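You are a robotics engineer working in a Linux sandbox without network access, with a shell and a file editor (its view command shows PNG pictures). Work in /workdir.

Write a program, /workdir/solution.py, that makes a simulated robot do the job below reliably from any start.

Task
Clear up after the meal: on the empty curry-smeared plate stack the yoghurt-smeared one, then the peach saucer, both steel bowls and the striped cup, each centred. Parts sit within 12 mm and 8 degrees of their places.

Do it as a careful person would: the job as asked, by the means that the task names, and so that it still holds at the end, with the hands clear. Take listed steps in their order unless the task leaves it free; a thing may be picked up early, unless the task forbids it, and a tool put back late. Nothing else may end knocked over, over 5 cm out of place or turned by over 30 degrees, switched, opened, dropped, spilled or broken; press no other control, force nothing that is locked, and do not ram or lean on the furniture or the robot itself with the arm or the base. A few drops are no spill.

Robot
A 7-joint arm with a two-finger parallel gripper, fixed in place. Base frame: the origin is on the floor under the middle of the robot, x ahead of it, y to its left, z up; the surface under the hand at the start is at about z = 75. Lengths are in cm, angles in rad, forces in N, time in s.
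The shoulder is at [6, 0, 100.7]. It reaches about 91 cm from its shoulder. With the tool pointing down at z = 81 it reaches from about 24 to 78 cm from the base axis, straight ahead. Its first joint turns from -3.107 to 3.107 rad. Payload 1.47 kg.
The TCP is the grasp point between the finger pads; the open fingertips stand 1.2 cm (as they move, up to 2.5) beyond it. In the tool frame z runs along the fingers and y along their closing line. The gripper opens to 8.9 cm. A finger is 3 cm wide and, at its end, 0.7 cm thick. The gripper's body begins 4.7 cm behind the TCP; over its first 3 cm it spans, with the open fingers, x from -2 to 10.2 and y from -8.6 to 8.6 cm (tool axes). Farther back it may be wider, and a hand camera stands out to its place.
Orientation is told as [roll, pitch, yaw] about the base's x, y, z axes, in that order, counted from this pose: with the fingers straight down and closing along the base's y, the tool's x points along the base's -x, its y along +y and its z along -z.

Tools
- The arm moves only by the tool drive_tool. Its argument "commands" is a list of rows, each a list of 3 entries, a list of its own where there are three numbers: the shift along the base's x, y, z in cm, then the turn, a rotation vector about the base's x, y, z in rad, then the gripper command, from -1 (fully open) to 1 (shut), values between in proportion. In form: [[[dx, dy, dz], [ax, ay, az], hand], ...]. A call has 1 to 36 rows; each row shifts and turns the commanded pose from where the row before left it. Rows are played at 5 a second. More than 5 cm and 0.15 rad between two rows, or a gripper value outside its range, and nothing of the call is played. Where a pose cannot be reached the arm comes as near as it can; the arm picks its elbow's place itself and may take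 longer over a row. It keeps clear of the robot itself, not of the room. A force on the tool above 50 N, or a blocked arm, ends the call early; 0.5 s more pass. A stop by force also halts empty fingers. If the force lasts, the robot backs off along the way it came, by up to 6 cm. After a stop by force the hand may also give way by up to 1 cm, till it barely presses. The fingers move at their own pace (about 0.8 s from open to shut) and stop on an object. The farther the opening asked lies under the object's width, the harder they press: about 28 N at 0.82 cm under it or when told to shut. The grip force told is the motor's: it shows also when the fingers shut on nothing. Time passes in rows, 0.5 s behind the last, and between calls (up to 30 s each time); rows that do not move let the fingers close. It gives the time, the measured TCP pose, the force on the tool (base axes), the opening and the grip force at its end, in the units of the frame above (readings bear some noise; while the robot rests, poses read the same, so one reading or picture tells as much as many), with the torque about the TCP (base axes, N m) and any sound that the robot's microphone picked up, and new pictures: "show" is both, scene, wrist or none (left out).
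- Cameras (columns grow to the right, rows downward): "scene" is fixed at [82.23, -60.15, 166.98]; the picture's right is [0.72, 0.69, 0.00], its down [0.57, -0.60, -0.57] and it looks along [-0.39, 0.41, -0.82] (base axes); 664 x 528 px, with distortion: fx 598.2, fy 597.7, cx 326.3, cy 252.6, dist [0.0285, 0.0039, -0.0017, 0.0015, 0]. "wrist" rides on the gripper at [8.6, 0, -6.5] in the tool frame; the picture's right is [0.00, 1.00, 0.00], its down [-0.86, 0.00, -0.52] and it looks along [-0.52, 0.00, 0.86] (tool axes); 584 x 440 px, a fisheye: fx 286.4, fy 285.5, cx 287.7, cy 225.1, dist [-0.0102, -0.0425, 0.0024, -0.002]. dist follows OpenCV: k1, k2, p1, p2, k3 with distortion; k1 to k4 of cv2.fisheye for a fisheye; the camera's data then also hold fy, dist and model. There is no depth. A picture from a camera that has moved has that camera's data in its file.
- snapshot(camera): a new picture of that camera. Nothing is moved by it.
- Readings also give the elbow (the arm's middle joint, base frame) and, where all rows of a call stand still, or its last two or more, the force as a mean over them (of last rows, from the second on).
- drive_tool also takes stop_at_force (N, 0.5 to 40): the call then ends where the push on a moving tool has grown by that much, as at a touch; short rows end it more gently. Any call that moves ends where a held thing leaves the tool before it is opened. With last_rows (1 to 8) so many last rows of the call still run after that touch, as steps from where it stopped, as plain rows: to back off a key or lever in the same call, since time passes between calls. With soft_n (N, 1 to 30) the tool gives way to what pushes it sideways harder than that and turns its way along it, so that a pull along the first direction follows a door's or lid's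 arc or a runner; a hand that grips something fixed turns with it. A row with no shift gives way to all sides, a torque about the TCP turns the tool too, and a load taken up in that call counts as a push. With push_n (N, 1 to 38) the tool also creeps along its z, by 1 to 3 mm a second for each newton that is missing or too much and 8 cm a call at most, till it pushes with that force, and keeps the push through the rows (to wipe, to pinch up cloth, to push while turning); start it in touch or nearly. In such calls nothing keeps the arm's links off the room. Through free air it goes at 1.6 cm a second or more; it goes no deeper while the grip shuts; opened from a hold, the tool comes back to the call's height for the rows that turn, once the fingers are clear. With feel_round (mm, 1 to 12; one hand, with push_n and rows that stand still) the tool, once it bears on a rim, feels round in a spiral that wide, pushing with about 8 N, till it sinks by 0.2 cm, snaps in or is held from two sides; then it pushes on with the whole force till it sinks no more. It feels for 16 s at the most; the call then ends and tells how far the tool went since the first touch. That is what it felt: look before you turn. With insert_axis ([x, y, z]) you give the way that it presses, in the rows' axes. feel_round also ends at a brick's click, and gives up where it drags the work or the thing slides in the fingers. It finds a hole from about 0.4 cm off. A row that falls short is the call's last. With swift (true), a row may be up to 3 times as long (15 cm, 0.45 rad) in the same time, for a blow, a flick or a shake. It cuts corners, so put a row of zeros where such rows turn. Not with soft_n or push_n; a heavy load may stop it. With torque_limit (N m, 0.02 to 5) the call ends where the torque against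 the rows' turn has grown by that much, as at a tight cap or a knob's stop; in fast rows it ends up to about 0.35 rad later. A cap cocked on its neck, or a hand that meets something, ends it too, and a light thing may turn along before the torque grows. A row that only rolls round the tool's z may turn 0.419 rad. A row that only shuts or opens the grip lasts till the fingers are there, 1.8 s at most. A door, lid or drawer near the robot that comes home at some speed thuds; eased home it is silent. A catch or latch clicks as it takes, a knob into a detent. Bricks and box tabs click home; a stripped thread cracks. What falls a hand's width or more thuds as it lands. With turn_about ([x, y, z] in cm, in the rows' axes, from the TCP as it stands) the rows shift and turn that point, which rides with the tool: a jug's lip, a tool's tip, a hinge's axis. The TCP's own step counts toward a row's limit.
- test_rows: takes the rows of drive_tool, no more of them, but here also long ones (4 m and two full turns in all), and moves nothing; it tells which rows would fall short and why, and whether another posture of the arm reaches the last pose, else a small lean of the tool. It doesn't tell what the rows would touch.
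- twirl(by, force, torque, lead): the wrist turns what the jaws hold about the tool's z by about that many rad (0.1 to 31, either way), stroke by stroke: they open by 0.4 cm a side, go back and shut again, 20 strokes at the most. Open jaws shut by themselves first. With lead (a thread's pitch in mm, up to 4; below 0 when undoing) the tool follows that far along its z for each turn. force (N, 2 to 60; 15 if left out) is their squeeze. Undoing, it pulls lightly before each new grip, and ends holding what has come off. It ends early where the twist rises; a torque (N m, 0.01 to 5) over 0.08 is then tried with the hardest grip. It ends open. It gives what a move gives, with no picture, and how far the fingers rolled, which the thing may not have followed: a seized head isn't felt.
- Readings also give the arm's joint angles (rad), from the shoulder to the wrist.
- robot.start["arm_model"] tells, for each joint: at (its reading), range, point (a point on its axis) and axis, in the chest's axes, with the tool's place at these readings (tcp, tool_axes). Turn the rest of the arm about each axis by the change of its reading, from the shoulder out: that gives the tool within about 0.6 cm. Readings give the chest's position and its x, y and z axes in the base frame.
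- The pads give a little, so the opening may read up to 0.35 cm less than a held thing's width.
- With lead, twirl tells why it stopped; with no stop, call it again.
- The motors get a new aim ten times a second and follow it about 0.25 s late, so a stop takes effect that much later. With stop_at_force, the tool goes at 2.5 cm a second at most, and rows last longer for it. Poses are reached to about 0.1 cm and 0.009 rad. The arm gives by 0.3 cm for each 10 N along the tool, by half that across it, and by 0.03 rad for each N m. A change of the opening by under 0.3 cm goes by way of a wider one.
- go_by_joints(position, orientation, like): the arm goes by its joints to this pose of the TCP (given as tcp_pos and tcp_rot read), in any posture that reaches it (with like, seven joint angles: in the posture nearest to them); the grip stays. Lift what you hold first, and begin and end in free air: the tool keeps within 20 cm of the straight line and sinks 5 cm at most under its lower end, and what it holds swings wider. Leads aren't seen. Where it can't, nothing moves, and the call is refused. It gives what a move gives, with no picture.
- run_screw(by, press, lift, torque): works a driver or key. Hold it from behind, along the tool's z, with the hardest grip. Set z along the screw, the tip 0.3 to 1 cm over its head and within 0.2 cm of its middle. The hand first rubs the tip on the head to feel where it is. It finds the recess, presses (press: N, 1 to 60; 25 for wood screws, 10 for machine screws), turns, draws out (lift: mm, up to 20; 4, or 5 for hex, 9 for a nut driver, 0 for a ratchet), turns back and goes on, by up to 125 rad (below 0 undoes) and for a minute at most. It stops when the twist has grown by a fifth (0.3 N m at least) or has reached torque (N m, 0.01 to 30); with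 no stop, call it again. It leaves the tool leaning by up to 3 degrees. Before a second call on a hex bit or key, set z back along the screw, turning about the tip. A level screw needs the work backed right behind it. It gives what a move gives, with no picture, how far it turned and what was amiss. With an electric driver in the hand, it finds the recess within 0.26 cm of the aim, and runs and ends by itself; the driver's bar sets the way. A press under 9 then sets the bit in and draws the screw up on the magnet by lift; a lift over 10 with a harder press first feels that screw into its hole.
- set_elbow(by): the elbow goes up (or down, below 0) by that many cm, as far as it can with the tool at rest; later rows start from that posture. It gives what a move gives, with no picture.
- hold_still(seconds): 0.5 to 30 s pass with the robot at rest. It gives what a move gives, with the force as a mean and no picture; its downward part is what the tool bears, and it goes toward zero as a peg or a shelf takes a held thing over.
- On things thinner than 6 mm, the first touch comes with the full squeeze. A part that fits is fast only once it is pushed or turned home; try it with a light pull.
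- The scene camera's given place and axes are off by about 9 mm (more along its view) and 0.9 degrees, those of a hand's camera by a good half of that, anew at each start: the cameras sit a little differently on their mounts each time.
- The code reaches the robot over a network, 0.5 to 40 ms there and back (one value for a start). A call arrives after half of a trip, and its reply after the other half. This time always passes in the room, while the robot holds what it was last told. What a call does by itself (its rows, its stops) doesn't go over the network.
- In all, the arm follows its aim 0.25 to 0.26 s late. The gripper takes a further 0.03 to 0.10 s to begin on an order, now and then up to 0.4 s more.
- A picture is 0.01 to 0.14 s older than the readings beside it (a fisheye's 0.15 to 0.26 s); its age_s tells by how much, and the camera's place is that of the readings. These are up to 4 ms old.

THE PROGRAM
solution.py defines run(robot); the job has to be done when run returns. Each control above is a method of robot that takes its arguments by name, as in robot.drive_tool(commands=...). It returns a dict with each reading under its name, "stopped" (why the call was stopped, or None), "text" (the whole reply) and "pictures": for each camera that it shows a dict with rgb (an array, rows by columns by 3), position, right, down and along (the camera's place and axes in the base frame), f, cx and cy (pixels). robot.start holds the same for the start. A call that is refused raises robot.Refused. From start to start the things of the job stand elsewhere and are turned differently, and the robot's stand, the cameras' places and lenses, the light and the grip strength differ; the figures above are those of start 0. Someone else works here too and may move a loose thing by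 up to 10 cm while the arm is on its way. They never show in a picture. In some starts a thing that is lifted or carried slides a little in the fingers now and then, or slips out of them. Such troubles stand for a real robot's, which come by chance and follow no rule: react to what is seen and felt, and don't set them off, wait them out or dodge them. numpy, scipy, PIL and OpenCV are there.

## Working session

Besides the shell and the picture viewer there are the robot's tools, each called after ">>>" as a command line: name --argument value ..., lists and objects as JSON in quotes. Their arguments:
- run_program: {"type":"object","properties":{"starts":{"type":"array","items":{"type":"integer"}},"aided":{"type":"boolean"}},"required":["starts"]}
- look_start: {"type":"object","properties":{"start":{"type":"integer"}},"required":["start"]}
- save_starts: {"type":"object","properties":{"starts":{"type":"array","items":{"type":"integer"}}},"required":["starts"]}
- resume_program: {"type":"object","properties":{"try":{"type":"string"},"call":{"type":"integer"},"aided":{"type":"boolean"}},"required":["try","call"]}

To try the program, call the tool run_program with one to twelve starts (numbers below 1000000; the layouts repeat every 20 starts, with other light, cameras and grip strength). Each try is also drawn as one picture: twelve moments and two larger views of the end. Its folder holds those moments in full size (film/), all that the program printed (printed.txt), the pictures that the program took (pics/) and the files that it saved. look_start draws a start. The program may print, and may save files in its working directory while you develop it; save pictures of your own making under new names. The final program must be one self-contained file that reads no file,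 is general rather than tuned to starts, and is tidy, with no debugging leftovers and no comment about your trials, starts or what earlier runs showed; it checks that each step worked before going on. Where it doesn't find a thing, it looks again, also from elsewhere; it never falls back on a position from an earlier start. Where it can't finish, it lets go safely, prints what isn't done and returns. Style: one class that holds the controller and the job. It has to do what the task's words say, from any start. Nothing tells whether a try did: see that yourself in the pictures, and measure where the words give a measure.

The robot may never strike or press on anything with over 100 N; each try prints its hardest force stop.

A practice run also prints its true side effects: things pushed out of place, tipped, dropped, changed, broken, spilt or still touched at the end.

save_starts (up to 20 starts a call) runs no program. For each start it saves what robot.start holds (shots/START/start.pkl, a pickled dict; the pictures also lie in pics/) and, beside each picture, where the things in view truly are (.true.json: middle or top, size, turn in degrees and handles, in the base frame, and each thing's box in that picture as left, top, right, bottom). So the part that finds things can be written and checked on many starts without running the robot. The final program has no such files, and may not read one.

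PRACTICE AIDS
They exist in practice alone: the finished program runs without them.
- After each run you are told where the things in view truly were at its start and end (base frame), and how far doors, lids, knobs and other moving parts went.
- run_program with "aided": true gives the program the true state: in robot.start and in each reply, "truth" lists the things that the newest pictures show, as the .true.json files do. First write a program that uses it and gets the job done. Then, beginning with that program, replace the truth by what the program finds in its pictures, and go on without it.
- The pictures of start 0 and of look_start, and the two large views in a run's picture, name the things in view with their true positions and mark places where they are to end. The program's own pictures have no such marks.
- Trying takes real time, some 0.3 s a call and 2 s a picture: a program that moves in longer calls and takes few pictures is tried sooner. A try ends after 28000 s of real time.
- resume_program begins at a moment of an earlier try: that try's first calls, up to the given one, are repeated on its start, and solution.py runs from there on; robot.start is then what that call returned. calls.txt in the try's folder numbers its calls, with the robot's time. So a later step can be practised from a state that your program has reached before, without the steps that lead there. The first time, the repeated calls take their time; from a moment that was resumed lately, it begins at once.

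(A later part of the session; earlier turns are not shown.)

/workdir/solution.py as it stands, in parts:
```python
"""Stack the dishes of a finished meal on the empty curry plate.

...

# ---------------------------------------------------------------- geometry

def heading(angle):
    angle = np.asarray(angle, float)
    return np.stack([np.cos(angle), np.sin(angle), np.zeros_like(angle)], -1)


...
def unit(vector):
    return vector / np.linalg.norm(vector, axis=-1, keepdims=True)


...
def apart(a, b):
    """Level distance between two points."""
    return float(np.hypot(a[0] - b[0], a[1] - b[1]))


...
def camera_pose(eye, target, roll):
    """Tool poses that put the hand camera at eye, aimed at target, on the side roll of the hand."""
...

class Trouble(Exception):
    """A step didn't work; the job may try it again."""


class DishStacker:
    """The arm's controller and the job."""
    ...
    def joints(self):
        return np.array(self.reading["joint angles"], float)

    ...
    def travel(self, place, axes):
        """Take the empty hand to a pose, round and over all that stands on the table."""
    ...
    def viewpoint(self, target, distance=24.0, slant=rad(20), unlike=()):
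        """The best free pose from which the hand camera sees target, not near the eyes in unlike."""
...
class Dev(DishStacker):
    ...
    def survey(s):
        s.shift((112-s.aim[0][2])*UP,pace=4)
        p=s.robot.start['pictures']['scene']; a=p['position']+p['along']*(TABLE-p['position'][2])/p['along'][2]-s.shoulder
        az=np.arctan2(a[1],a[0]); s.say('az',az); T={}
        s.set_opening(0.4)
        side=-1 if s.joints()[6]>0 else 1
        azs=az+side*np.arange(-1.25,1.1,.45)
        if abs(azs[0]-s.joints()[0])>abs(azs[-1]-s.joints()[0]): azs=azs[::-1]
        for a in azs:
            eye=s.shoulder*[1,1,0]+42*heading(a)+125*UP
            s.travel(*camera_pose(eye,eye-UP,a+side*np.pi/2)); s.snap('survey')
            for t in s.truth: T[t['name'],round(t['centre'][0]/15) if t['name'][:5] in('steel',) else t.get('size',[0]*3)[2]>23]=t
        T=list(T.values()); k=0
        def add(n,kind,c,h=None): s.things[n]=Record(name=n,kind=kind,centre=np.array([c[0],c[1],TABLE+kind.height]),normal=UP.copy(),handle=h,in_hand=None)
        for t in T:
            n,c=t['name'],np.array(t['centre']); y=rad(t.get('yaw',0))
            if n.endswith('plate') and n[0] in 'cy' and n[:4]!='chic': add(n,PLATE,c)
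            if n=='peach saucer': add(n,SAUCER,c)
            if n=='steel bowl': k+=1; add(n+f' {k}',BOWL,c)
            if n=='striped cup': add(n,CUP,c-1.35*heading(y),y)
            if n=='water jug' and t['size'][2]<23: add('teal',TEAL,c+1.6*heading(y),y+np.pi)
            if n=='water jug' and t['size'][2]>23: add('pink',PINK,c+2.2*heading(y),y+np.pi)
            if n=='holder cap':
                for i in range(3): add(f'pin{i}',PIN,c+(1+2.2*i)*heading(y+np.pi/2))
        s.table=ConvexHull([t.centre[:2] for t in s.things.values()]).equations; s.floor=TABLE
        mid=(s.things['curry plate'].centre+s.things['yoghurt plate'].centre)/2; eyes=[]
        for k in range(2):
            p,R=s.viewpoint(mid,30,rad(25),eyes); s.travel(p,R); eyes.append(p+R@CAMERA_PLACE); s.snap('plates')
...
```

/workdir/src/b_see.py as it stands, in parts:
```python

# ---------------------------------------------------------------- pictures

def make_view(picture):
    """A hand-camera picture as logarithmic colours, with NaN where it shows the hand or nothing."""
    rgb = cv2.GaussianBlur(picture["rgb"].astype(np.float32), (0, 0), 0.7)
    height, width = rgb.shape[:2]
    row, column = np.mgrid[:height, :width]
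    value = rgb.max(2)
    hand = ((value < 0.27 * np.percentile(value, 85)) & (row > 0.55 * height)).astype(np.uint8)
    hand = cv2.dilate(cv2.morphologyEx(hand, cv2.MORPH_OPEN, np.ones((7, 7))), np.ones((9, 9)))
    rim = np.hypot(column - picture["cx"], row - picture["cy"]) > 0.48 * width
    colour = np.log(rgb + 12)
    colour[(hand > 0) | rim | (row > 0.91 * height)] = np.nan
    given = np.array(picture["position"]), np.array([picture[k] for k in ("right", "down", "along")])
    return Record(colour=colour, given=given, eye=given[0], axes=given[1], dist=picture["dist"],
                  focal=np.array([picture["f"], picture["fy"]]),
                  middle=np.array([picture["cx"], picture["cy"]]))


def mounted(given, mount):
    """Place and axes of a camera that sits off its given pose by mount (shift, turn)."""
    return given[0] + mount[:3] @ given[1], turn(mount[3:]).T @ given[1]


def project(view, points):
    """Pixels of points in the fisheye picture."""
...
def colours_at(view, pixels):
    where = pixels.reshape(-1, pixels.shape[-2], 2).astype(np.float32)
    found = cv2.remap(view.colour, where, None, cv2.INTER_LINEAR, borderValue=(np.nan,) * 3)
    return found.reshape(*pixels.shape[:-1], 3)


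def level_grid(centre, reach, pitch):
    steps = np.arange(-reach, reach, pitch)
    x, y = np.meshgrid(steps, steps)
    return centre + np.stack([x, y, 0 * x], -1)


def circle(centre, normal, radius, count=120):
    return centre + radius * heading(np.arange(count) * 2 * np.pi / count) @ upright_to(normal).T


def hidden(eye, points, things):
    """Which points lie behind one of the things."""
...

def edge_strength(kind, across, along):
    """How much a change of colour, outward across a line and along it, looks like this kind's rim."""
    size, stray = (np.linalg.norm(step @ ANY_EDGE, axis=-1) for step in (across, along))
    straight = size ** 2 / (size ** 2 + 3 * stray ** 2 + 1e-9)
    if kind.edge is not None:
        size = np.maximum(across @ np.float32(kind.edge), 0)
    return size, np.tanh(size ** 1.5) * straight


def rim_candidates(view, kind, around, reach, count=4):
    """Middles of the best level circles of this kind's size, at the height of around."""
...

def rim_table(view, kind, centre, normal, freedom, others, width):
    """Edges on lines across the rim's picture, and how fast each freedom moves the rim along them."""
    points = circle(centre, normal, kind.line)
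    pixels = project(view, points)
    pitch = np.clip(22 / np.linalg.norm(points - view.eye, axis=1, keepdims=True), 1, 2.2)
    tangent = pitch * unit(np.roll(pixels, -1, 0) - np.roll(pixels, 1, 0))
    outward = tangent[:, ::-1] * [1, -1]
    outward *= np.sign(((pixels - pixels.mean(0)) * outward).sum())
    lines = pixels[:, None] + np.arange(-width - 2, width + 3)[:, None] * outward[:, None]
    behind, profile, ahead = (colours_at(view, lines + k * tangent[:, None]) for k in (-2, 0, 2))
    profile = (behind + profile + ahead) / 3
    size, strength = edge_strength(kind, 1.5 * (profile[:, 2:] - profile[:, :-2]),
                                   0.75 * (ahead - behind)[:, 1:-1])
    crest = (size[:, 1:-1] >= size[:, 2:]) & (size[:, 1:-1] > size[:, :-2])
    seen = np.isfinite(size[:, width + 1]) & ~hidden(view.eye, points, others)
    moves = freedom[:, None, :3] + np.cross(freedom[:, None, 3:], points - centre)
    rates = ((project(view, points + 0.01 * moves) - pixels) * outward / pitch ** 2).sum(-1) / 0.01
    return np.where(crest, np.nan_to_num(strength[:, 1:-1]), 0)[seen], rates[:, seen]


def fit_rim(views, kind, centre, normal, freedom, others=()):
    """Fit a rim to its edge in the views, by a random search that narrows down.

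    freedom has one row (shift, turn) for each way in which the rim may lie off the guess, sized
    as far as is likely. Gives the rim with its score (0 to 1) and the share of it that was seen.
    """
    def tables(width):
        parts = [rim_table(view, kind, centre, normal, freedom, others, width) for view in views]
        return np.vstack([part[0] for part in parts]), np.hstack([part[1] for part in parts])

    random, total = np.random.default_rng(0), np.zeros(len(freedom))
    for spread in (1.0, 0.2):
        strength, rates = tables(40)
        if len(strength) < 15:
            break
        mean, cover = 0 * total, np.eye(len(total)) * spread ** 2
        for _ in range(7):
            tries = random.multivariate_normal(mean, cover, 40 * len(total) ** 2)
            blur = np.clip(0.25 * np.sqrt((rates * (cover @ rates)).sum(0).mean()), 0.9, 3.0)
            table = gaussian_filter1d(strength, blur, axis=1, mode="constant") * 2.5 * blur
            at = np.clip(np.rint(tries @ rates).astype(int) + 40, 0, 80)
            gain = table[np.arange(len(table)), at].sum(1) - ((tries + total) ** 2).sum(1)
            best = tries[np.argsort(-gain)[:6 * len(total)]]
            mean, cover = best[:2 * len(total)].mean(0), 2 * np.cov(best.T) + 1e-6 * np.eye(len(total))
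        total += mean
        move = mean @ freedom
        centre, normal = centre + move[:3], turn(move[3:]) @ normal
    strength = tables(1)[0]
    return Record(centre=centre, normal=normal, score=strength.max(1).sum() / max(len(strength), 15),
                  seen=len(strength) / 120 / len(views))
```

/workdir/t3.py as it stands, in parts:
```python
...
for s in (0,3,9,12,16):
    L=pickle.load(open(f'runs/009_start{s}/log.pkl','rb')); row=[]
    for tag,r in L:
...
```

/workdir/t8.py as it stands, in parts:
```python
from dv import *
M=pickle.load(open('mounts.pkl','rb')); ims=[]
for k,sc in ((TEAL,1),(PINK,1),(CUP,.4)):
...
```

View /workdir/v/s.png

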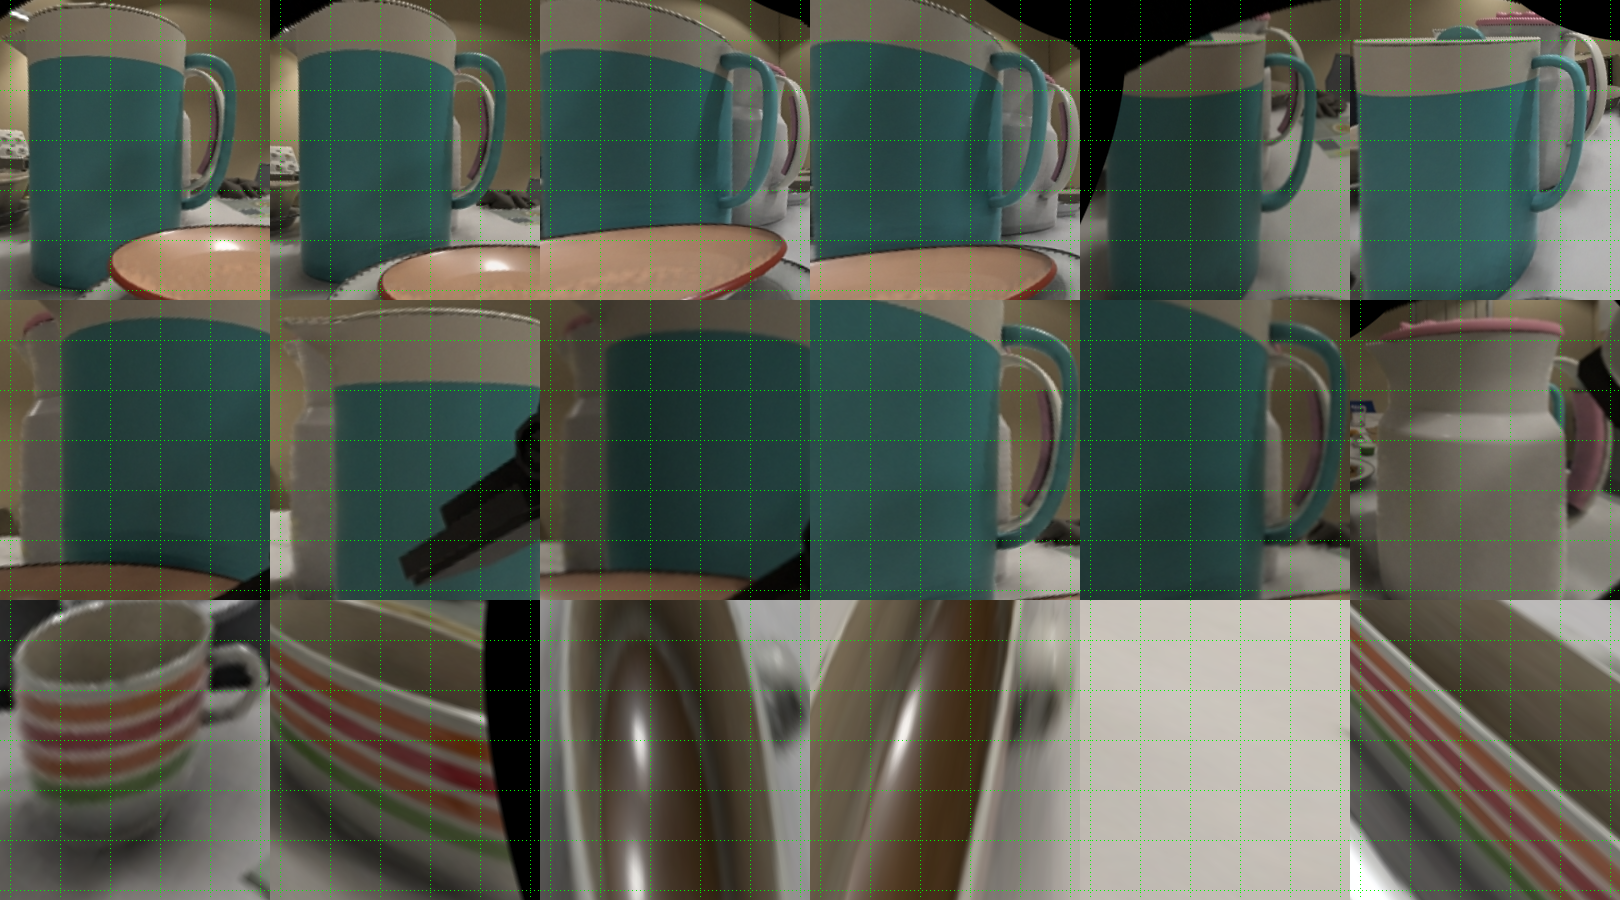

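```bash
cd /workdir && cat > src/a_head.py <<'E'
"""Stack the dishes of a finished meal on the empty curry plate.

Everything is found with the hand camera, by round rims of known size and colour; the same rims
tell how the camera sits on its mount. Plates, saucer and bowls are pinched at the rim with the
hand leaning along the wall, and the cup is gripped across. Each dish is measured in the hand,
set down by touch, and measured again on the stack.
Lengths are in cm and angles in rad, in the base frame. A step that fails raises RuntimeError.
"""
from types import SimpleNamespace as Record

import cv2
import numpy as np
from scipy.ndimage import gaussian_filter1d
from scipy.optimize import least_squares
from scipy.sparse import coo_matrix
from scipy.sparse.csgraph import dijkstra
from scipy.spatial import ConvexHull
from scipy.spatial.transform import Rotation

rad = np.radians
TABLE = 75.0
UP = np.array([0.0, 0.0, 1.0])
TOOL_DOWN = np.diag([-1.0, 1.0, -1.0])
CAMERA_PLACE = np.array([8.6, 0.0, -6.5])
CAMERA_AXES = np.array([[0, 1, 0], [-0.856, 0, -0.517], [-0.517, 0, 0.856]])  # right, down, along
OPEN = 8.9
MAST = (-7.5, 18.3, 3.5, 0.0, 200.0)  # the pole on the robot's own stand

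# From logarithmic colours to tones: brightness, red over green, green over blue.
TONES = np.float32([[1 / 3, 1 / 3, 1 / 3], [1, -1, 0], [0, 1, -1]]).T
ANY_EDGE = np.float32([5.4, 8, 8])


def kind_of(name, radius, height, foot, line=None, tone=None, edge=None, handle=(), parts=(), **grip):
    """What is known of a kind of thing.

    radius and height are the rim's. Its edge shows at the radius line, where the tones change
    outward as edge says (None: in any way); tone is the colour just inside it. handle and parts
    are upright cylinders: (reach toward the handle, radius, bottom, top), from the rim's middle.
    """
    return Record(name=name, radius=radius, height=height, foot=foot, line=line, tone=tone,
                  edge=edge, handle=handle, parts=parts, **grip)


# A pinch: the hand's lean from upright, the opening, and the outer fingertip's place (radius,
# height). sag is how far the dish then hangs, held the openings that mean a hold, and dip how far
# its free side is lowered to set it down. release lists steps of the outer fingertip (outward, up,
# lean, opening). nest is how much higher the next dish of this kind stands in it.
PLATE = kind_of(
    "plate", 9.25, 2.75, 6.1, line=9.05, tone=(-0.1, 0.0, 0.04), edge=(-3.6, 0, 0), nest=0.6,
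    lean=rad(54), gap=2.0, tip=(7.25, 0.8), sag=rad(11), dip=rad(8), held=(0.3, 1.4),
    release=[(0, 0.1, 0, 2.0), (2.4, 0.7, rad(-22), 3.5), (1.5, 0.6, 0, 3.5), (0, 4, 0, 3.5)])
SAUCER = kind_of(
    "saucer", 6.95, 2.15, 4.2, line=6.95, tone=(-0.3, 0.25, 0.19), edge=(0, -6, 0), nest=0.5,
    lean=rad(45), gap=2.0, tip=(6.05, 0.65), sag=rad(13), dip=rad(5), held=(0.12, 1.2),
    release=[(0, 0.1, 0, 1.8), (1.6, 0.9, rad(-20), 3.0), (1.0, 1.0, 0, 3.0), (0, 4, 0, 3.0)])
BOWL = kind_of(
    "bowl", 4.8, 3.0, 2.9, line=4.78, tone=(-0.75, 0.03, 0.04), nest=0.7,
    lean=rad(32), gap=2.0, tip=(4.4, 0.7), sag=rad(-2), dip=0.0, held=(0.12, 1.2),
    release=[(0, 0.1, 0, 2.0), (1.0, 1.2, rad(-10), 2.6), (0.8, 1.2, 0, 2.6), (0, 4, 0, 2.6)])
CUP = kind_of(
    "cup", 3.6, 6.8, 2.6, line=3.33, tone=(-0.65, 0.1, 0.17), edge=(4, -2, -3),
    handle=[(4.4, 0.3, -0.7, -0.2), (5.0, 0.3, -0.7, -0.2), (5.5, 0.3, -1.1, -0.4), (5.9, 0.3, -2.8, -0.6)],
    lean=0.0, gap=OPEN, tip=None, sag=0.0, dip=0.0, held=(6.0, 7.8), release=None)
FULL_PLATE = kind_of("plate with food", 9.25, 2.75, 6.1, parts=[(0, 5, 0, 2.5)])
BREAD_BOWL = kind_of("bread bowl", 9.9, 4.4, 6.0, line=9.75, tone=(-0.3, 0.08, 0.12))
TEAL_JUG = kind_of(
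    "teal jug", 7.6, 22.1, 7.0, line=7.5, tone=(-0.1, 0.04, 0.09),
    handle=[(9.6, 1.0, -2.8, -1.4), (11.4, 1.0, -4.5, -2), (11.8, 1.0, -9, -4.5), (11.5, 1.0, -13, -9),
            (10.4, 1.0, -16, -13), (8.8, 1.0, -17.2, -15.5)],
    parts=[(0, 2.5, 0, 1.7), (-8.5, 2.5, -4, 0)])
PINK_JUG = kind_of(
    "pink jug", 8.4, 24.4, 8.3, line=8.2, tone=(-0.1, 0.33, -0.09), edge=(0, -7, 3),
    handle=[(10.2, 1.4, -2.8, -1), (12, 1.4, -5, -2), (13.2, 1.4, -10, -5), (13, 1.4, -15, -10),
            (11.8, 1.4, -18.5, -15), (9.8, 1.4, -20, -18)],
    parts=[(0, 6.5, 0, 2), (-8.2, 2, -4, 0)])
PINK_PATCH = kind_of("part of the toothpick holder", 1.8, 2.9, 1.8)

WANTED = [(PLATE, 2), (SAUCER, 1), (BOWL, 2), (CUP, 1), (TEAL_JUG, 1), (PINK_JUG, 1)]


E
python - <<'E'
s=open('/workdir/runs/009_start0/solution.py').read()
a=s.index('# ---------------------------------------------------------------- geometry'); b=s.index('class Trouble')
open('/workdir/src/a_head.py','a').write(s[a:b].rstrip()+'\n')
s=open('/workdir/src/b_see.py').read()
s=s.replace("colour = np.log(rgb + 12)","colour = np.log(rgb + 12) @ TONES").replace("as logarithmic colours,","as tones,")
s=s.replace("step @ ANY_EDGE","step * ANY_EDGE")
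s=s.replace("def edge_strength",'''def freedom(level, rise=0.0, tilt=0.0):
    """The ways in which a rim may lie off a guess: rows of (shift, turn), sized as is likely."""
    rows = np.diag([level, level, rise, tilt, tilt, 0.0])
    return rows[rows.any(1)]


def edge_strength''')
s=s.replace("normal, freedom, others","normal, ways, others").replace("freedom[:, None","ways[:, None").replace("len(freedom)","len(ways)").replace("mean @ freedom","mean @ ways").replace("each freedom moves","each of the ways moves")
s=s.replace("""    freedom has one row (shift, turn) for each way in which the rim may lie off the guess, sized
    as far as is likely. Gives the rim with its score (0 to 1) and the share of it that was seen.""","""    Gives the rim with its score (0 to 1) and the share of it that others and the hand left in sight.""")
s+='''

def inner_tone(views, kind, rim, shares, others=()):
    """The median tone on rings inside a rim; NaN if they aren't in sight."""
    points = np.array([circle(rim.centre, rim.normal, share * kind.line, 24) for share in shares])
    tones = np.vstack([colours_at(view, project(view, points))[~hidden(view.eye, points, others)]
                       for view in views])
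    tones = tones[np.isfinite(tones[:, 0])]
    return np.median(tones, 0) if len(tones) else np.full(3, np.nan)


def likeness(tone, expected):
    """How well a tone fits the expected one, 0 to 1."""
    room = np.array([0.5, 0.04, 0.04]) + 0.25 * np.hypot(*expected[1:]) * np.array([0, 1, 1])
    return float(np.nan_to_num(np.exp(-0.5 * (((tone - expected) / room) ** 4).sum())))


def smear(view, plate, others):
    """How much creamier a patch on the plate's floor is than the rest of it; NaN if unseen."""
    points = level_grid(plate.centre - (PLATE.height - 0.45) * UP, 4.5, 0.15)
    tones = cv2.blur(colours_at(view, project(view, points)), (5, 5))
    floor = np.linalg.norm(points - points.mean((0, 1)), axis=-1) < 4.3
    seen = floor & np.isfinite(tones[..., 0]) & ~hidden(view.eye, points, others)
    if seen.sum() < 0.9 * floor.sum():
        return np.nan
    tones = tones[seen] - np.median(tones[seen], 0)
    return np.percentile(np.minimum(tones[:, 2], tones[:, 0] / 2), 97)


def handle_evidence(view, thing, others, angles):
    """For each direction, how much of the handle would lie on a stripe of its width in the picture."""
    reach, radius, bottom, top = np.array(thing.kind.handle).T
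    along = np.linspace(0, len(reach) - 1, 16)
    reach, height = (np.interp(along, np.arange(len(part)), part) for part in (reach, (bottom + top) / 2))
    points = thing.centre + reach[:, None] * heading(angles)[:, None] + height[:, None] * UP
    aside = (1.3 * radius[0] + 0.25) * heading(angles + np.pi / 2)[:, None]
    left, on, right = (colours_at(view, project(view, points + k * aside)) * ANY_EDGE for k in (-1, 0, 1))
    stripe = np.linalg.norm(on - (left + right) / 2, axis=-1) - np.linalg.norm(left - right, axis=-1) / 2
    unseen = hidden(view.eye, points, [thing, *others]) | np.isnan(stripe)
    return np.where(unseen, 0, np.tanh(np.maximum(stripe, 0)) - 0.1).mean(1)
'''
open('/workdir/src/b_see.py','w').write(s)
E
cat > src/d_find.py <<'E'

    # ------------------------------------------------------------ finding things

    def look(self):
        view = make_view(self.robot.snapshot(camera="wrist")["pictures"]["wrist"])
        view.eye, view.axes = mounted(view.given, self.mount)
        return view

    def look_at(self, target, count=1, distance=24.0, slant=rad(20)):
        """Pictures of a place from count different sides."""
        views = []
        for _ in range(count):
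            self.travel(*self.viewpoint(target, distance, slant, [view.eye for view in views]))
            views.append(self.look())
        return views

    def others(self, *these):
        return [thing for thing in self.things if not any(thing is this for this in these)]

    def measure(self, views, kind, centre, normal, ways, others=()):
        """A fitted rim, with its quality (0 to 1) by edge and colour."""
        rim = fit_rim(views, kind, centre, normal, ways, others)
        tone = inner_tone(views, kind, rim, (0.7, 0.8, 0.9), others) - self.white
        rim.quality = rim.score * likeness(tone, np.array(kind.tone)) * min(1.0, rim.seen / 0.3)
        return rim

    def sightings(self, views, kind, around, reach, others=()):
        """Groups of rims of a kind that the views show in one place each, the surest first."""
        groups = []
        for view in views:
            middle = view.eye * [1, 1, 0] + (TABLE + kind.height) * UP if around is None else around
            span = min(reach, 1.1 * (view.eye[2] - middle[2]) + apart(view.eye, middle))
            for centre in rim_candidates(view, kind, middle, span):
                rim = self.measure([view], kind, centre, UP, freedom(0.4, 0.6), others)
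                rim.view, rim.weight = view, rim.quality ** 2 * rim.seen
                if rim.quality > 0.3:
                    near = [group for group in groups if apart(group[0].centre, rim.centre) < 2.5]
                    if not near:
                        groups.append([rim])
                    elif near[0][-1].view is not view:
                        near[0].append(rim)
        return sorted(groups, key=lambda group: -sum(rim.weight for rim in group))

    def note_landmark(self, thing, view, rim):
        """Keep a clear sighting of a dish that stands on the table, to tell the camera's mount."""
        if hasattr(thing.kind, "gap") and rim.quality > 0.45 and rim.seen > 0.7:
            if not thing.landmark:
                self.landmarks.append((TABLE + thing.kind.height, thing.landmark))
            thing.landmark.append((view.given, view.axes @ (rim.centre - view.eye)))

    def calibrate(self, views):
        """Find the camera's mount at which all sightings of each landmark agree."""
        def misfit(mount):
            errors = [mount / [0.6, 0.6, 0.9, 0.008, 0.008, 0.008]]
            for height, sightings in self.landmarks:
                poses = [mounted(given, mount) for given, _ in sightings]
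                rays = np.array([local @ axes for (_, local), (_, axes) in zip(sightings, poses)])
                seen = np.array([eye for eye, _ in poses]) + rays - height * UP
                size = np.linalg.norm(rays, axis=1)[:, None, None]
                weight = np.eye(3) - 0.7 * rays[:, :, None] * rays[:, None] / size ** 2
                weight /= 0.03 + 0.003 * size
                target = (weight @ seen[:, :, None]).ravel()
                design = weight[:, :, :2].reshape(-1, 2)
                errors.append(target - design @ np.linalg.lstsq(design, target, rcond=None)[0])
            return np.concatenate(errors)

        self.mount = least_squares(misfit, self.mount, loss="soft_l1", x_scale="jac").x
        for view in views:
            view.eye, view.axes = mounted(view.given, self.mount)

    def sweep(self, middle, radius, span):
        """Pictures from high over the table, on an arc round the robot."""
        side = -1 if self.joints()[6] > 0 else 1
        bearings = middle + side * (np.arange(-span, span + 0.01, 0.4) - 0.1)
        if abs(bearings[0] - self.joints()[0]) > abs(bearings[-1] - self.joints()[0]):
            bearings = bearings[::-1]
        views = []
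        for bearing in bearings:
            eye = self.shoulder * [1, 1, 0] + radius * heading(bearing) + (TABLE + 50) * UP
            try:
                self.travel(*camera_pose(eye, eye - UP, bearing + side * np.pi / 2))
            except RuntimeError:
                continue
            views.append(self.look())
        return views

    def take_stock(self, views):
        """List what the views show on the table; gives the names of the kinds that are missing."""
        tones = np.vstack([view.colour[::4, ::4].reshape(-1, 3) for view in views])
        low, high = np.nanpercentile(tones[:, 0], [70, 95])
        self.white = np.median(tones[(tones[:, 0] > low) & (tones[:, 0] < high)], 0)
        self.things, self.landmarks, missing = [], [], []
        for kind, count in WANTED + [(BREAD_BOWL, 1)]:
            for group in self.sightings(views, kind, None, 55):
                weights = [rim.weight for rim in group]
                centre = np.average([rim.centre for rim in group], 0, weights)
                thing = self.new_thing(kind, centre)
                if sum(weights) < 0.25 or any(apart(centre, other.centre) < max(kind.radius, other.kind.radius)
                                              for other in self.things):
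                    continue
                floor = inner_tone([rim.view for rim in group], kind, thing, (0.15, 0.3, 0.45))
                if kind is PLATE and not np.hypot(*(floor - self.white)[1:]) < 0.12:
                    self.things.append(self.new_thing(FULL_PLATE, centre))
                elif count:
                    count -= 1
                    self.things.append(thing)
                    for rim in group:
                        self.note_landmark(thing, rim.view, rim)
            if count and kind is not BREAD_BOWL:
                missing.append(kind.name)
        self.calibrate(views)
        return missing

    @staticmethod
    def new_thing(kind, centre):
        return Record(name=kind.name, kind=kind, centre=np.r_[centre[:2], TABLE + kind.height],
                      normal=UP, handle=None, in_hand=None, landmark=[])

    def refine_stock(self, views):
        """Place all that stands on the table more exactly, with the jugs' handles."""
        for thing in self.things:
            if thing.kind.line:
                rim = self.measure(views, thing.kind, thing.centre, UP, freedom(0.5), self.others(thing))
                thing.centre = rim.centre
        for thing in self.things:
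            if thing.kind in (TEAL_JUG, PINK_JUG):
                self.find_handle(thing, views)

    def find_handle(self, thing, views):
        """The direction of a handle; it stays unknown unless one stands out from all others."""
        angles = np.arange(120) * rad(3)
        evidence = sum(handle_evidence(view, thing, self.others(thing), angles) for view in views)
        evidence = gaussian_filter1d(evidence, 0.7, mode="wrap")
        best = evidence.argmax()
        rival = evidence[np.cos(angles - angles[best]) < 0.9].max()
        thing.handle = angles[best] if evidence[best] > max(1.3 * rival, 0.1) else None
        thing.debug = evidence[best], rival, angles[best]

    def find_holder(self, views):
        """Mark where the bright pink toothpick holder lies."""
        middle = np.mean([thing.centre for thing in self.things], 0) * [1, 1, 0] + (TABLE + 1.5) * UP
        points = level_grid(middle, 60, 0.5)
        votes = np.zeros(points.shape[:2])
        for view in views:
            tones = colours_at(view, project(view, points)) - self.white
            pink = (tones[..., 1] > 0.45) & (tones[..., 2] < -0.1)
            votes += np.where(np.isnan(tones[..., 0]), 0, np.where(pink, 1, -0.5))
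        left = points[cv2.erode((votes > 0.7).astype(np.uint8), np.ones((3, 3))) > 0]
        while len(left):
            end = left[np.linalg.norm(left - left.mean(0), axis=1).argmax()]
            centre = left[np.linalg.norm(left - end, axis=1) < 1.8].mean(0)
            self.things.append(self.new_thing(PINK_PATCH, centre))
            left = left[np.linalg.norm(left - centre, axis=1) > 1.8]
E
cat > dv.py <<'E'
import pickle,glob,time,json,sys,warnings
exec(''.join(open(f'src/{n}.py').read() for n in ('a_head','b_see','c_arm','d_find')))
np.set_printoptions(precision=2,suppress=True,linewidth=200)
KIND={'curry plate':PLATE,'yoghurt plate':PLATE,'peach saucer':SAUCER,'steel bowl':BOWL,'striped cup':CUP}
def truths(r):
    out=[]
    for t in r['truth']:
        k=KIND.get(t['name']); c=np.array(t.get('centre',[0,0,0]),float); h=None
        if t['name']=='water jug':
            k=TEAL_JUG if t['size'][2]<23 else PINK_JUG; y=rad(t['yaw']); c=c+(0.9 if k is TEAL_JUG else 2.2)*heading(y); c[2]=75+k.height/2; h=y+np.pi
        if k is None: continue
        c[2]+=k.height/2
        if k is CUP: h=rad(t['yaw']); c-=1.35*heading(h)
        out.append(Record(name=t['name'],kind=k,centre=c,normal=UP.copy(),tilt=t['tilt'],handle=h))
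    return out
def load(run):
    L=pickle.load(open(run+'/log.pkl','rb')); V=[]
    for tag,r in L:
        v=make_view(r['pictures']['wrist']); v.tag=tag; v.truth=truths(r) if r.get('truth') else []; v.rgb=r['pictures']['wrist']['rgb']; v.r=r; V.append(v)
    return V
RUNS=sorted(glob.glob('runs/009_*'))
def draw(v,fits,col=(0,255,0)):
    if not hasattr(v,'im'):
        v.im=v.rgb[:,:,::-1].copy(); v.im[np.isnan(v.colour[...,0])]//=2; v.im[np.isnan(v.colour[...,0]),0]+=50
        cv2.putText(v.im,v.tag,(3,14),0,.5,(0,255,255),1)
    for k,f in fits:
        for p in project(v,circle(f.centre,f.normal,k.line or k.radius,48)): cv2.circle(v.im,tuple(int(x*16) for x in p),12,col,-1,shift=4)
        if hasattr(f,'score'): cv2.putText(v.im,f'{k.name[:2]}{f.score:.2f}',tuple(int(x) for x in project(v,f.centre)-[22,0]),0,.42,col,1)
    return v.im
def mont(ims,cols):
    ims=list(ims)
    while len(ims)%cols: ims.append(0*ims[0])
    cv2.imwrite('v/s.png',np.vstack([np.hstack(ims[i:i+cols]) for i in range(0,len(ims),cols)]))
def setmount(V,m):
    for v in V: v.eye,v.axes=mounted(v.given,m)
def frame(V):
    S=[v for v in V if v.tag=='survey']
    cu=[t for v in S for t in v.truth if t.name=='curry plate'][0]; yo=[t for v in S for t in v.truth if t.name=='yoghurt plate'][0]
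    ey=unit(cu.centre-yo.centre); ex=np.cross(ey,UP); return yo.centre*[1,1,0]-29.6*ex-19.5*ey,ex,ey
def alltruth(V):
    T=[]
    for v in V:
        if v.tag in('survey','plates'):
            for t in v.truth:
                if all(apart(t.centre,u.centre)>3 for u in T): T.append(t)
    o,ex,ey=frame(V); T.append(Record(name='bread',kind=BREAD_BOWL,centre=o+67*ex-21.5*ey+79.3*UP,normal=UP,tilt=0,handle=None)); return T
def stacker():
    return DishStacker(Record(start=pickle.load(open('shots/0/start.pkl','rb'))))
E
cat > t9.py <<'E'
from dv import *
M=pickle.load(open('mounts.pkl','rb')); D={}
for run in RUNS:
    V=load(run); S=[v for v in V if v.tag=='survey']; P=[v for v in V if v.tag=='plates']; T=alltruth(V); o,ex,ey=frame(V)
    d=stacker(); t0=time.time(); miss=d.take_stock(S); e=d.mount-M[run]; print(run,miss,'mount err',e[:3],np.degrees(e[3:]),round(time.time()-t0,1)); d.refine_stock(S)
    h1={t.name:t.debug for t in d.things if hasattr(t,'debug')}
    setmount(P,d.mount)
    for v in P:
        for t in d.things:
            if hasattr(t.kind,'gap'): d.note_landmark(t,v,d.measure([v],t.kind,t.centre,UP,freedom(.5,.5),d.others(t)))
    d.calibrate(V); e=d.mount-M[run]; print('    mount err',e[:3],np.degrees(e[3:])); d.refine_stock(S+P); d.find_holder(S+P)
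    out=[]
    for t in d.things:
        u=min(T,key=lambda u:apart(u.centre,t.centre)); c=t.centre-o
        s=f'{t.name[:6]} {apart(u.centre,t.centre):.2f}' if u.kind is t.kind else f'{t.name[:6]}@{c@ex:.1f},{c@ey:.1f}'
        if t.kind.handle:
            if t.kind is CUP: d.find_handle(t,[v for v in V if v.tag=='look striped cup']); h1['cup']=t.debug; d.find_handle(t,S+P)
            for b in (h1[t.name],t.debug): s+=f' [{b[0]:.2f}/{b[1]:.2f} {np.degrees((b[2]-u.handle+np.pi)%(2*np.pi)-np.pi):.0f}]'
        if t.kind is PLATE: s+=f' {u.name[:3]} {100*np.array([smear(v,t,d.others(t)) for v in S+P]).round(3)}'.replace(' nan','').replace('  ',' ')
        out.append(s)
    print('    '+'; '.join(out)); D[run]=(d.mount,d.white)
pickle.dump(D,open('cal.pkl','wb'))
E
python t9.py
```

```text
runs/009_start0 [] mount err [0.27 0.39 0.21] [ 0.05 -0.05 -0.48] 10.4
    mount err [0.38 0.2  0.12] [ 0.04 -0.25 -0.24]
    plate 0.35 yog [nan 0.7 2.6 2.4 2.5 2.8]; plate 0.27 cur [nan 0.4 0.4 0.4 0.3 0.3]; plate @66.9,44.9; saucer 0.38; bowl 0.39; bowl 0.38; cup 0.13 [0.42/0.11 2] [1.43/-0.16 2]; teal j 0.51 [0.90/0.47 2] [1.65/0.52 2]; pink j 0.46 [1.12/0.99 -5] [1.43/1.30 -5]; bread  0.48; part o@29.3,55.5; part o@27.5,53.7; part o@25.8,52.0
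runs/009_start12 [] mount err [0.35 0.01 0.01] [ 0.04 -0.3  -0.05] 10.4
    mount err [ 0.13 -0.23  0.  ] [ 0.   -0.14 -0.27]
    plate 0.33 yog [nan 2.4 2.4 2.5 1.9 2.7]; plate 0.25 cur [  0.  0.3 0.2 0.4 0.1 -0. ]; plate @66.9,44.1; saucer 0.40; bowl 0.46; bowl 0.28; cup 0.24 [0.24/0.14 46] [1.18/-0.03 1]; teal j 0.15 [1.44/0.64 -1] [2.00/0.62 -1]; pink j 0.42 [0.74/0.38 1] [0.72/0.56 1]; bread  0.33; part o@25.9,51.8; part o@26.4,54.2; part o@28.0,53.2; part o@29.1,55.5
runs/009_start16 [] mount err [-0.08 -0.41 -0.01] [-0.38  0.19 -0.03] 10.0
    mount err [ 0.17 -0.16  0.08] [-0.07  0.02 -0.02]
    plate 0.08 yog [nan 1.7 2.4 2.5 2.6 2.7]; plate 0.25 cur [nan 0.4 0.4 0.6]; plate @67.4,44.9; saucer 0.29; bowl 0.05; bowl 0.31; cup 0.32 [0.53/0.06 5] [1.07/-0.10 5]; teal j 0.27 [1.07/0.45 -10] [1.19/0.69 2]; pink j 0.26 [1.21/1.18 -38] [1.71/1.38 -5]; bread  0.29; part o@26.1,52.0; part o@27.9,53.8; part o@29.6,55.4
runs/009_start3 [] mount err [ 0.48 -0.14 -0.34] [-0.17 -0.19 -0.15] 9.8
    mount err [ 0.29 -0.14 -0.17] [-0.29 -0.17 -0.03]
    plate 0.08 yog [2.6 2. 1.8 2.6 2.7 2.5 2.7]; plate 0.13 cur [nan 0.5 0.4 0.8 0.2 0. 0.1]; plate @67.3,44.5; saucer 0.15; bowl 0.18; bowl 0.30; cup 0.27 [0.48/0.09 8] [1.48/-0.16 5]; teal j 0.18 [1.71/0.74 -1] [2.00/0.79 -1]; pink j 0.30 [1.39/0.44 -5] [1.40/0.48 -2]; bread  0.35; part o@28.8,56.1; part o@29.0,54.0; part o@26.7,54.3; part o@25.6,52.6; part o@27.6,52.2
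runs/009_start5 [] mount err [-0.33 -0.27  0.3 ] [-0.34 -0.4   0.07] 9.3
    mount err [-0.29 -0.13  0.24] [-0.03 -0.08 -0.19]
    plate 0.34 yog [nan 2.4 2.3 1.6]; plate 0.50 cur [nan 0.3 0.3 0.3 0.2 0.2]; saucer 0.65; bowl 0.56; bowl 0.35; cup 0.48 [1.00/0.48 35] [0.94/0.21 2]; teal j 0.47 [0.48/0.37 8] [1.16/0.38 -1]; pink j 0.50 [0.72/0.35 1] [0.72/0.51 1]; bread  0.45; part o@28.5,55.8; part o@27.6,53.6; part o@25.3,53.0; part o@25.4,50.9
runs/009_start9 [] mount err [ 0.39 -0.39 -0.27] [-0.42 -0.14 -0.17] 9.5
    mount err [ 0.14 -0.09 -0.18] [-0.16 -0.05 -0.07]
    plate 0.13 yog [2.2 2.2 2. 2.1 1.9 2.1 2.3]; plate 0.03 cur [nan 0.2 0.2 0.5 0.1 0.2 0.2]; plate @67.9,44.5; saucer 0.19; bowl 0.19; bowl 0.32; cup 0.27 [0.31/0.14 5] [1.24/-0.31 8]; teal j 0.20 [1.48/0.79 -1] [1.61/0.79 -1]; pink j 0.35 [0.76/0.46 -2] [0.68/0.47 -2]; bread  0.28; part o@28.9,56.2; part o@28.1,53.9; part o@26.1,54.3; part o@25.9,52.1
```

```bash
cd /workdir && cat > t10.py <<'E'
from dv import *
M=pickle.load(open('mounts.pkl','rb')); D={}
for run in RUNS:
    V=load(run); S=[v for v in V if v.tag=='survey']; T=alltruth(V)
    d=stacker(); d.take_stock(S); d.refine_stock(S); setmount(V,d.mount); gone=[]; out=[]
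    for v in V[len(S):]:
        w=v.tag.split()[0]
        if w not in('plates','look','hover'): continue
        tgt=None
        for t in d.things:
            if not hasattr(t.kind,'gap'): continue
            u=min(v.truth,key=lambda u:apart(u.centre,t.centre)+99*(u.kind is not t.kind))
            if apart(u.centre,t.centre)>1.5 or u.kind is not t.kind or abs(u.centre[2]-t.centre[2])>.15: continue
            if t.kind is PLATE and not(w=='plates' or 'yog' in v.tag): continue
            f=d.measure([v],t.kind,t.centre,UP,freedom(.5,.5),d.others(t)); d.note_landmark(t,v,f)
            if w=='hover' and u.name in v.tag and np.linalg.norm(t.centre-v.eye)<25: tgt=(t,u)
        d.calibrate(V)
        if tgt:
            t,u=tgt; f=d.measure([v],t.kind,t.centre,UP,freedom(.5,.1),d.others(t)); e=d.mount-M[run]
            out.append(f'{t.name[:3]} e{apart(f.centre,u.centre):.2f} z{f.centre[2]-u.centre[2]:+.2f} q{f.quality:.2f} m{np.linalg.norm(e[:3]):.2f}')
    print(run[-7:],'; '.join(out)); D[run]=(d.mount,d.white)
pickle.dump(D,open('cal.pkl','wb'))
E
python t10.py
```

```text
_start0 pla e0.48 z-0.08 q0.95 m0.32; sau e0.27 z-0.04 q0.92 m0.22; bow e0.21 z-0.07 q0.93 m0.17; bow e0.16 z-0.09 q0.86 m0.14; cup e0.11 z+0.04 q0.97 m0.12
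start12 pla e0.35 z-0.10 q0.92 m0.18; sau e0.25 z-0.07 q0.89 m0.10; bow e0.23 z-0.01 q0.95 m0.05; bow e0.06 z-0.05 q0.84 m0.06; cup e0.07 z+0.10 q0.97 m0.06
start16 pla e0.13 z-0.11 q0.94 m0.14; sau e0.13 z-0.02 q0.86 m0.06; bow e0.02 z+0.00 q0.94 m0.04; bow e0.19 z-0.01 q0.90 m0.02; cup e0.32 z+0.12 q0.98 m0.05
_start3 pla e0.34 z-0.07 q0.92 m0.18; sau e0.30 z+0.00 q0.88 m0.13; bow e0.06 z+0.02 q0.89 m0.10; bow e0.15 z-0.08 q0.75 m0.05; cup e0.11 z+0.32 q0.97 m0.04
_start5 pla e0.12 z-0.24 q0.86 m0.21; sau e0.10 z-0.21 q0.87 m0.20; bow e0.13 z-0.08 q0.89 m0.21; bow e0.19 z-0.11 q0.84 m0.21
_start9 pla e0.47 z-0.02 q0.92 m0.18; sau e0.19 z-0.02 q0.90 m0.16; bow e0.16 z+0.00 q0.89 m0.22; bow e0.20 z+0.05 q0.73 m0.26; cup e0.27 z+0.20 q0.89 m0.25
```

```bash
cd /workdir && cat > t11.py <<'E'
from dv import *
D=pickle.load(open('cal.pkl','rb')); K=[PLATE,SAUCER,BOWL,CUP]; S=[]
for ri,run in enumerate(RUNS):
    V=load(run); setmount(V,D[run][0])
    for v in V:
        w=v.tag.split()[0]
        if w not in('survey','plates','look','hover'): continue
        for t in v.truth:
            if t.kind not in K or t.tilt>1 or abs(t.centre[2]-75-t.kind.height)>.15: continue
            if t.kind is PLATE and not('yog' in v.tag or w in('survey','plates')): continue
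            f=fit_rim([v],t.kind,t.centre,UP,freedom(.5,.4),[o for o in v.truth if o is not t and o.kind.height>6])
            if f.score>.5 and f.seen>.75: S.append((ri,K.index(t.kind),v.given,v.axes@(f.centre-v.eye),t.centre,w))
def res(x,raw=False):
    out=[]
    for ri,k,g,l,c,w in S:
        e,A=mounted(g,x[8+6*ri:14+6*ri]); ray=unit(l@A); d=e+l@A*(1+x[4+k])-c-x[k]*UP
        out.append(d if raw else (d-.7*(d@ray)*ray)/(.03+.003*np.linalg.norm(l)))
    return np.array(out) if raw else np.concatenate(out)
x0=np.r_[np.zeros(8),np.concatenate([D[r][0] for r in RUNS])]
r=least_squares(res,x0,loss='soft_l1',x_scale='jac'); x=r.x
print('dz',x[:4],'line',[round(k.line*(1+s),3) for k,s in zip(K,x[4:8])],np.std(r.fun),len(S))
E=res(x,True)
for w in('survey','plates','look','hover'):
  for k in range(4):
    I=[i for i,s in enumerate(S) if s[5]==w and s[1]==k]
    if I: 
        loc=np.array([S[i][2][1]@E[i] for i in I]); print(w,K[k].name,len(I),'cam-frame mean',loc.mean(0),'sd',loc.std(0))
pickle.dump({r:x[8+6*i:14+6*i] for i,r in enumerate(RUNS)},open('mounts.pkl','wb'))
E
python t11.py
```

```text
dz [-0.24 -0.22 -0.16  0.11] line [np.float64(9.049), np.float64(6.979), np.float64(4.762), np.float64(3.301)] 0.7051575708320826 246
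survey plate 41 cam-frame mean [-0.07 -0.05  0.09] sd [0.1  0.12 0.18]
survey saucer 12 cam-frame mean [-0.04  0.05 -0.01] sd [0.1  0.1  0.16]
survey bowl 35 cam-frame mean [ 0.09 -0.07  0.07] sd [0.25 0.21 0.22]
survey cup 32 cam-frame mean [-0.1   0.04  0.02] sd [0.18 0.15 0.21]
plates plate 21 cam-frame mean [ 0.01 -0.01 -0.07] sd [0.11 0.11 0.07]
plates saucer 10 cam-frame mean [-0.05 -0.05 -0.05] sd [0.15 0.16 0.12]
plates bowl 5 cam-frame mean [0.02 0.06 0.23] sd [0.33 0.25 0.13]
plates cup 7 cam-frame mean [-0.03  0.01  0.01] sd [0.1  0.08 0.14]
look plate 8 cam-frame mean [ 0.05  0.05 -0.03] sd [0.08 0.11 0.06]
look saucer 8 cam-frame mean [ 0.08 -0.06  0.04] sd [0.09 0.09 0.09]
look bowl 16 cam-frame mean [ 0.07 -0.01 -0.07] sd [0.15 0.12 0.11]
look cup 10 cam-frame mean [ 0.   -0.01  0.06] sd [0.11 0.16 0.27]
hover plate 6 cam-frame mean [ 0.02  0.1  -0.1 ] sd [0.07 0.14 0.11]
hover saucer 7 cam-frame mean [-0.03  0.01  0.02] sd [0.06 0.09 0.03]
hover bowl 21 cam-frame mean [-0.03 -0.03 -0.06] sd [0.09 0.12 0.15]
hover cup 7 cam-frame mean [-0.01  0.01 -0.07] sd [0.06 0.19 0.17]
```

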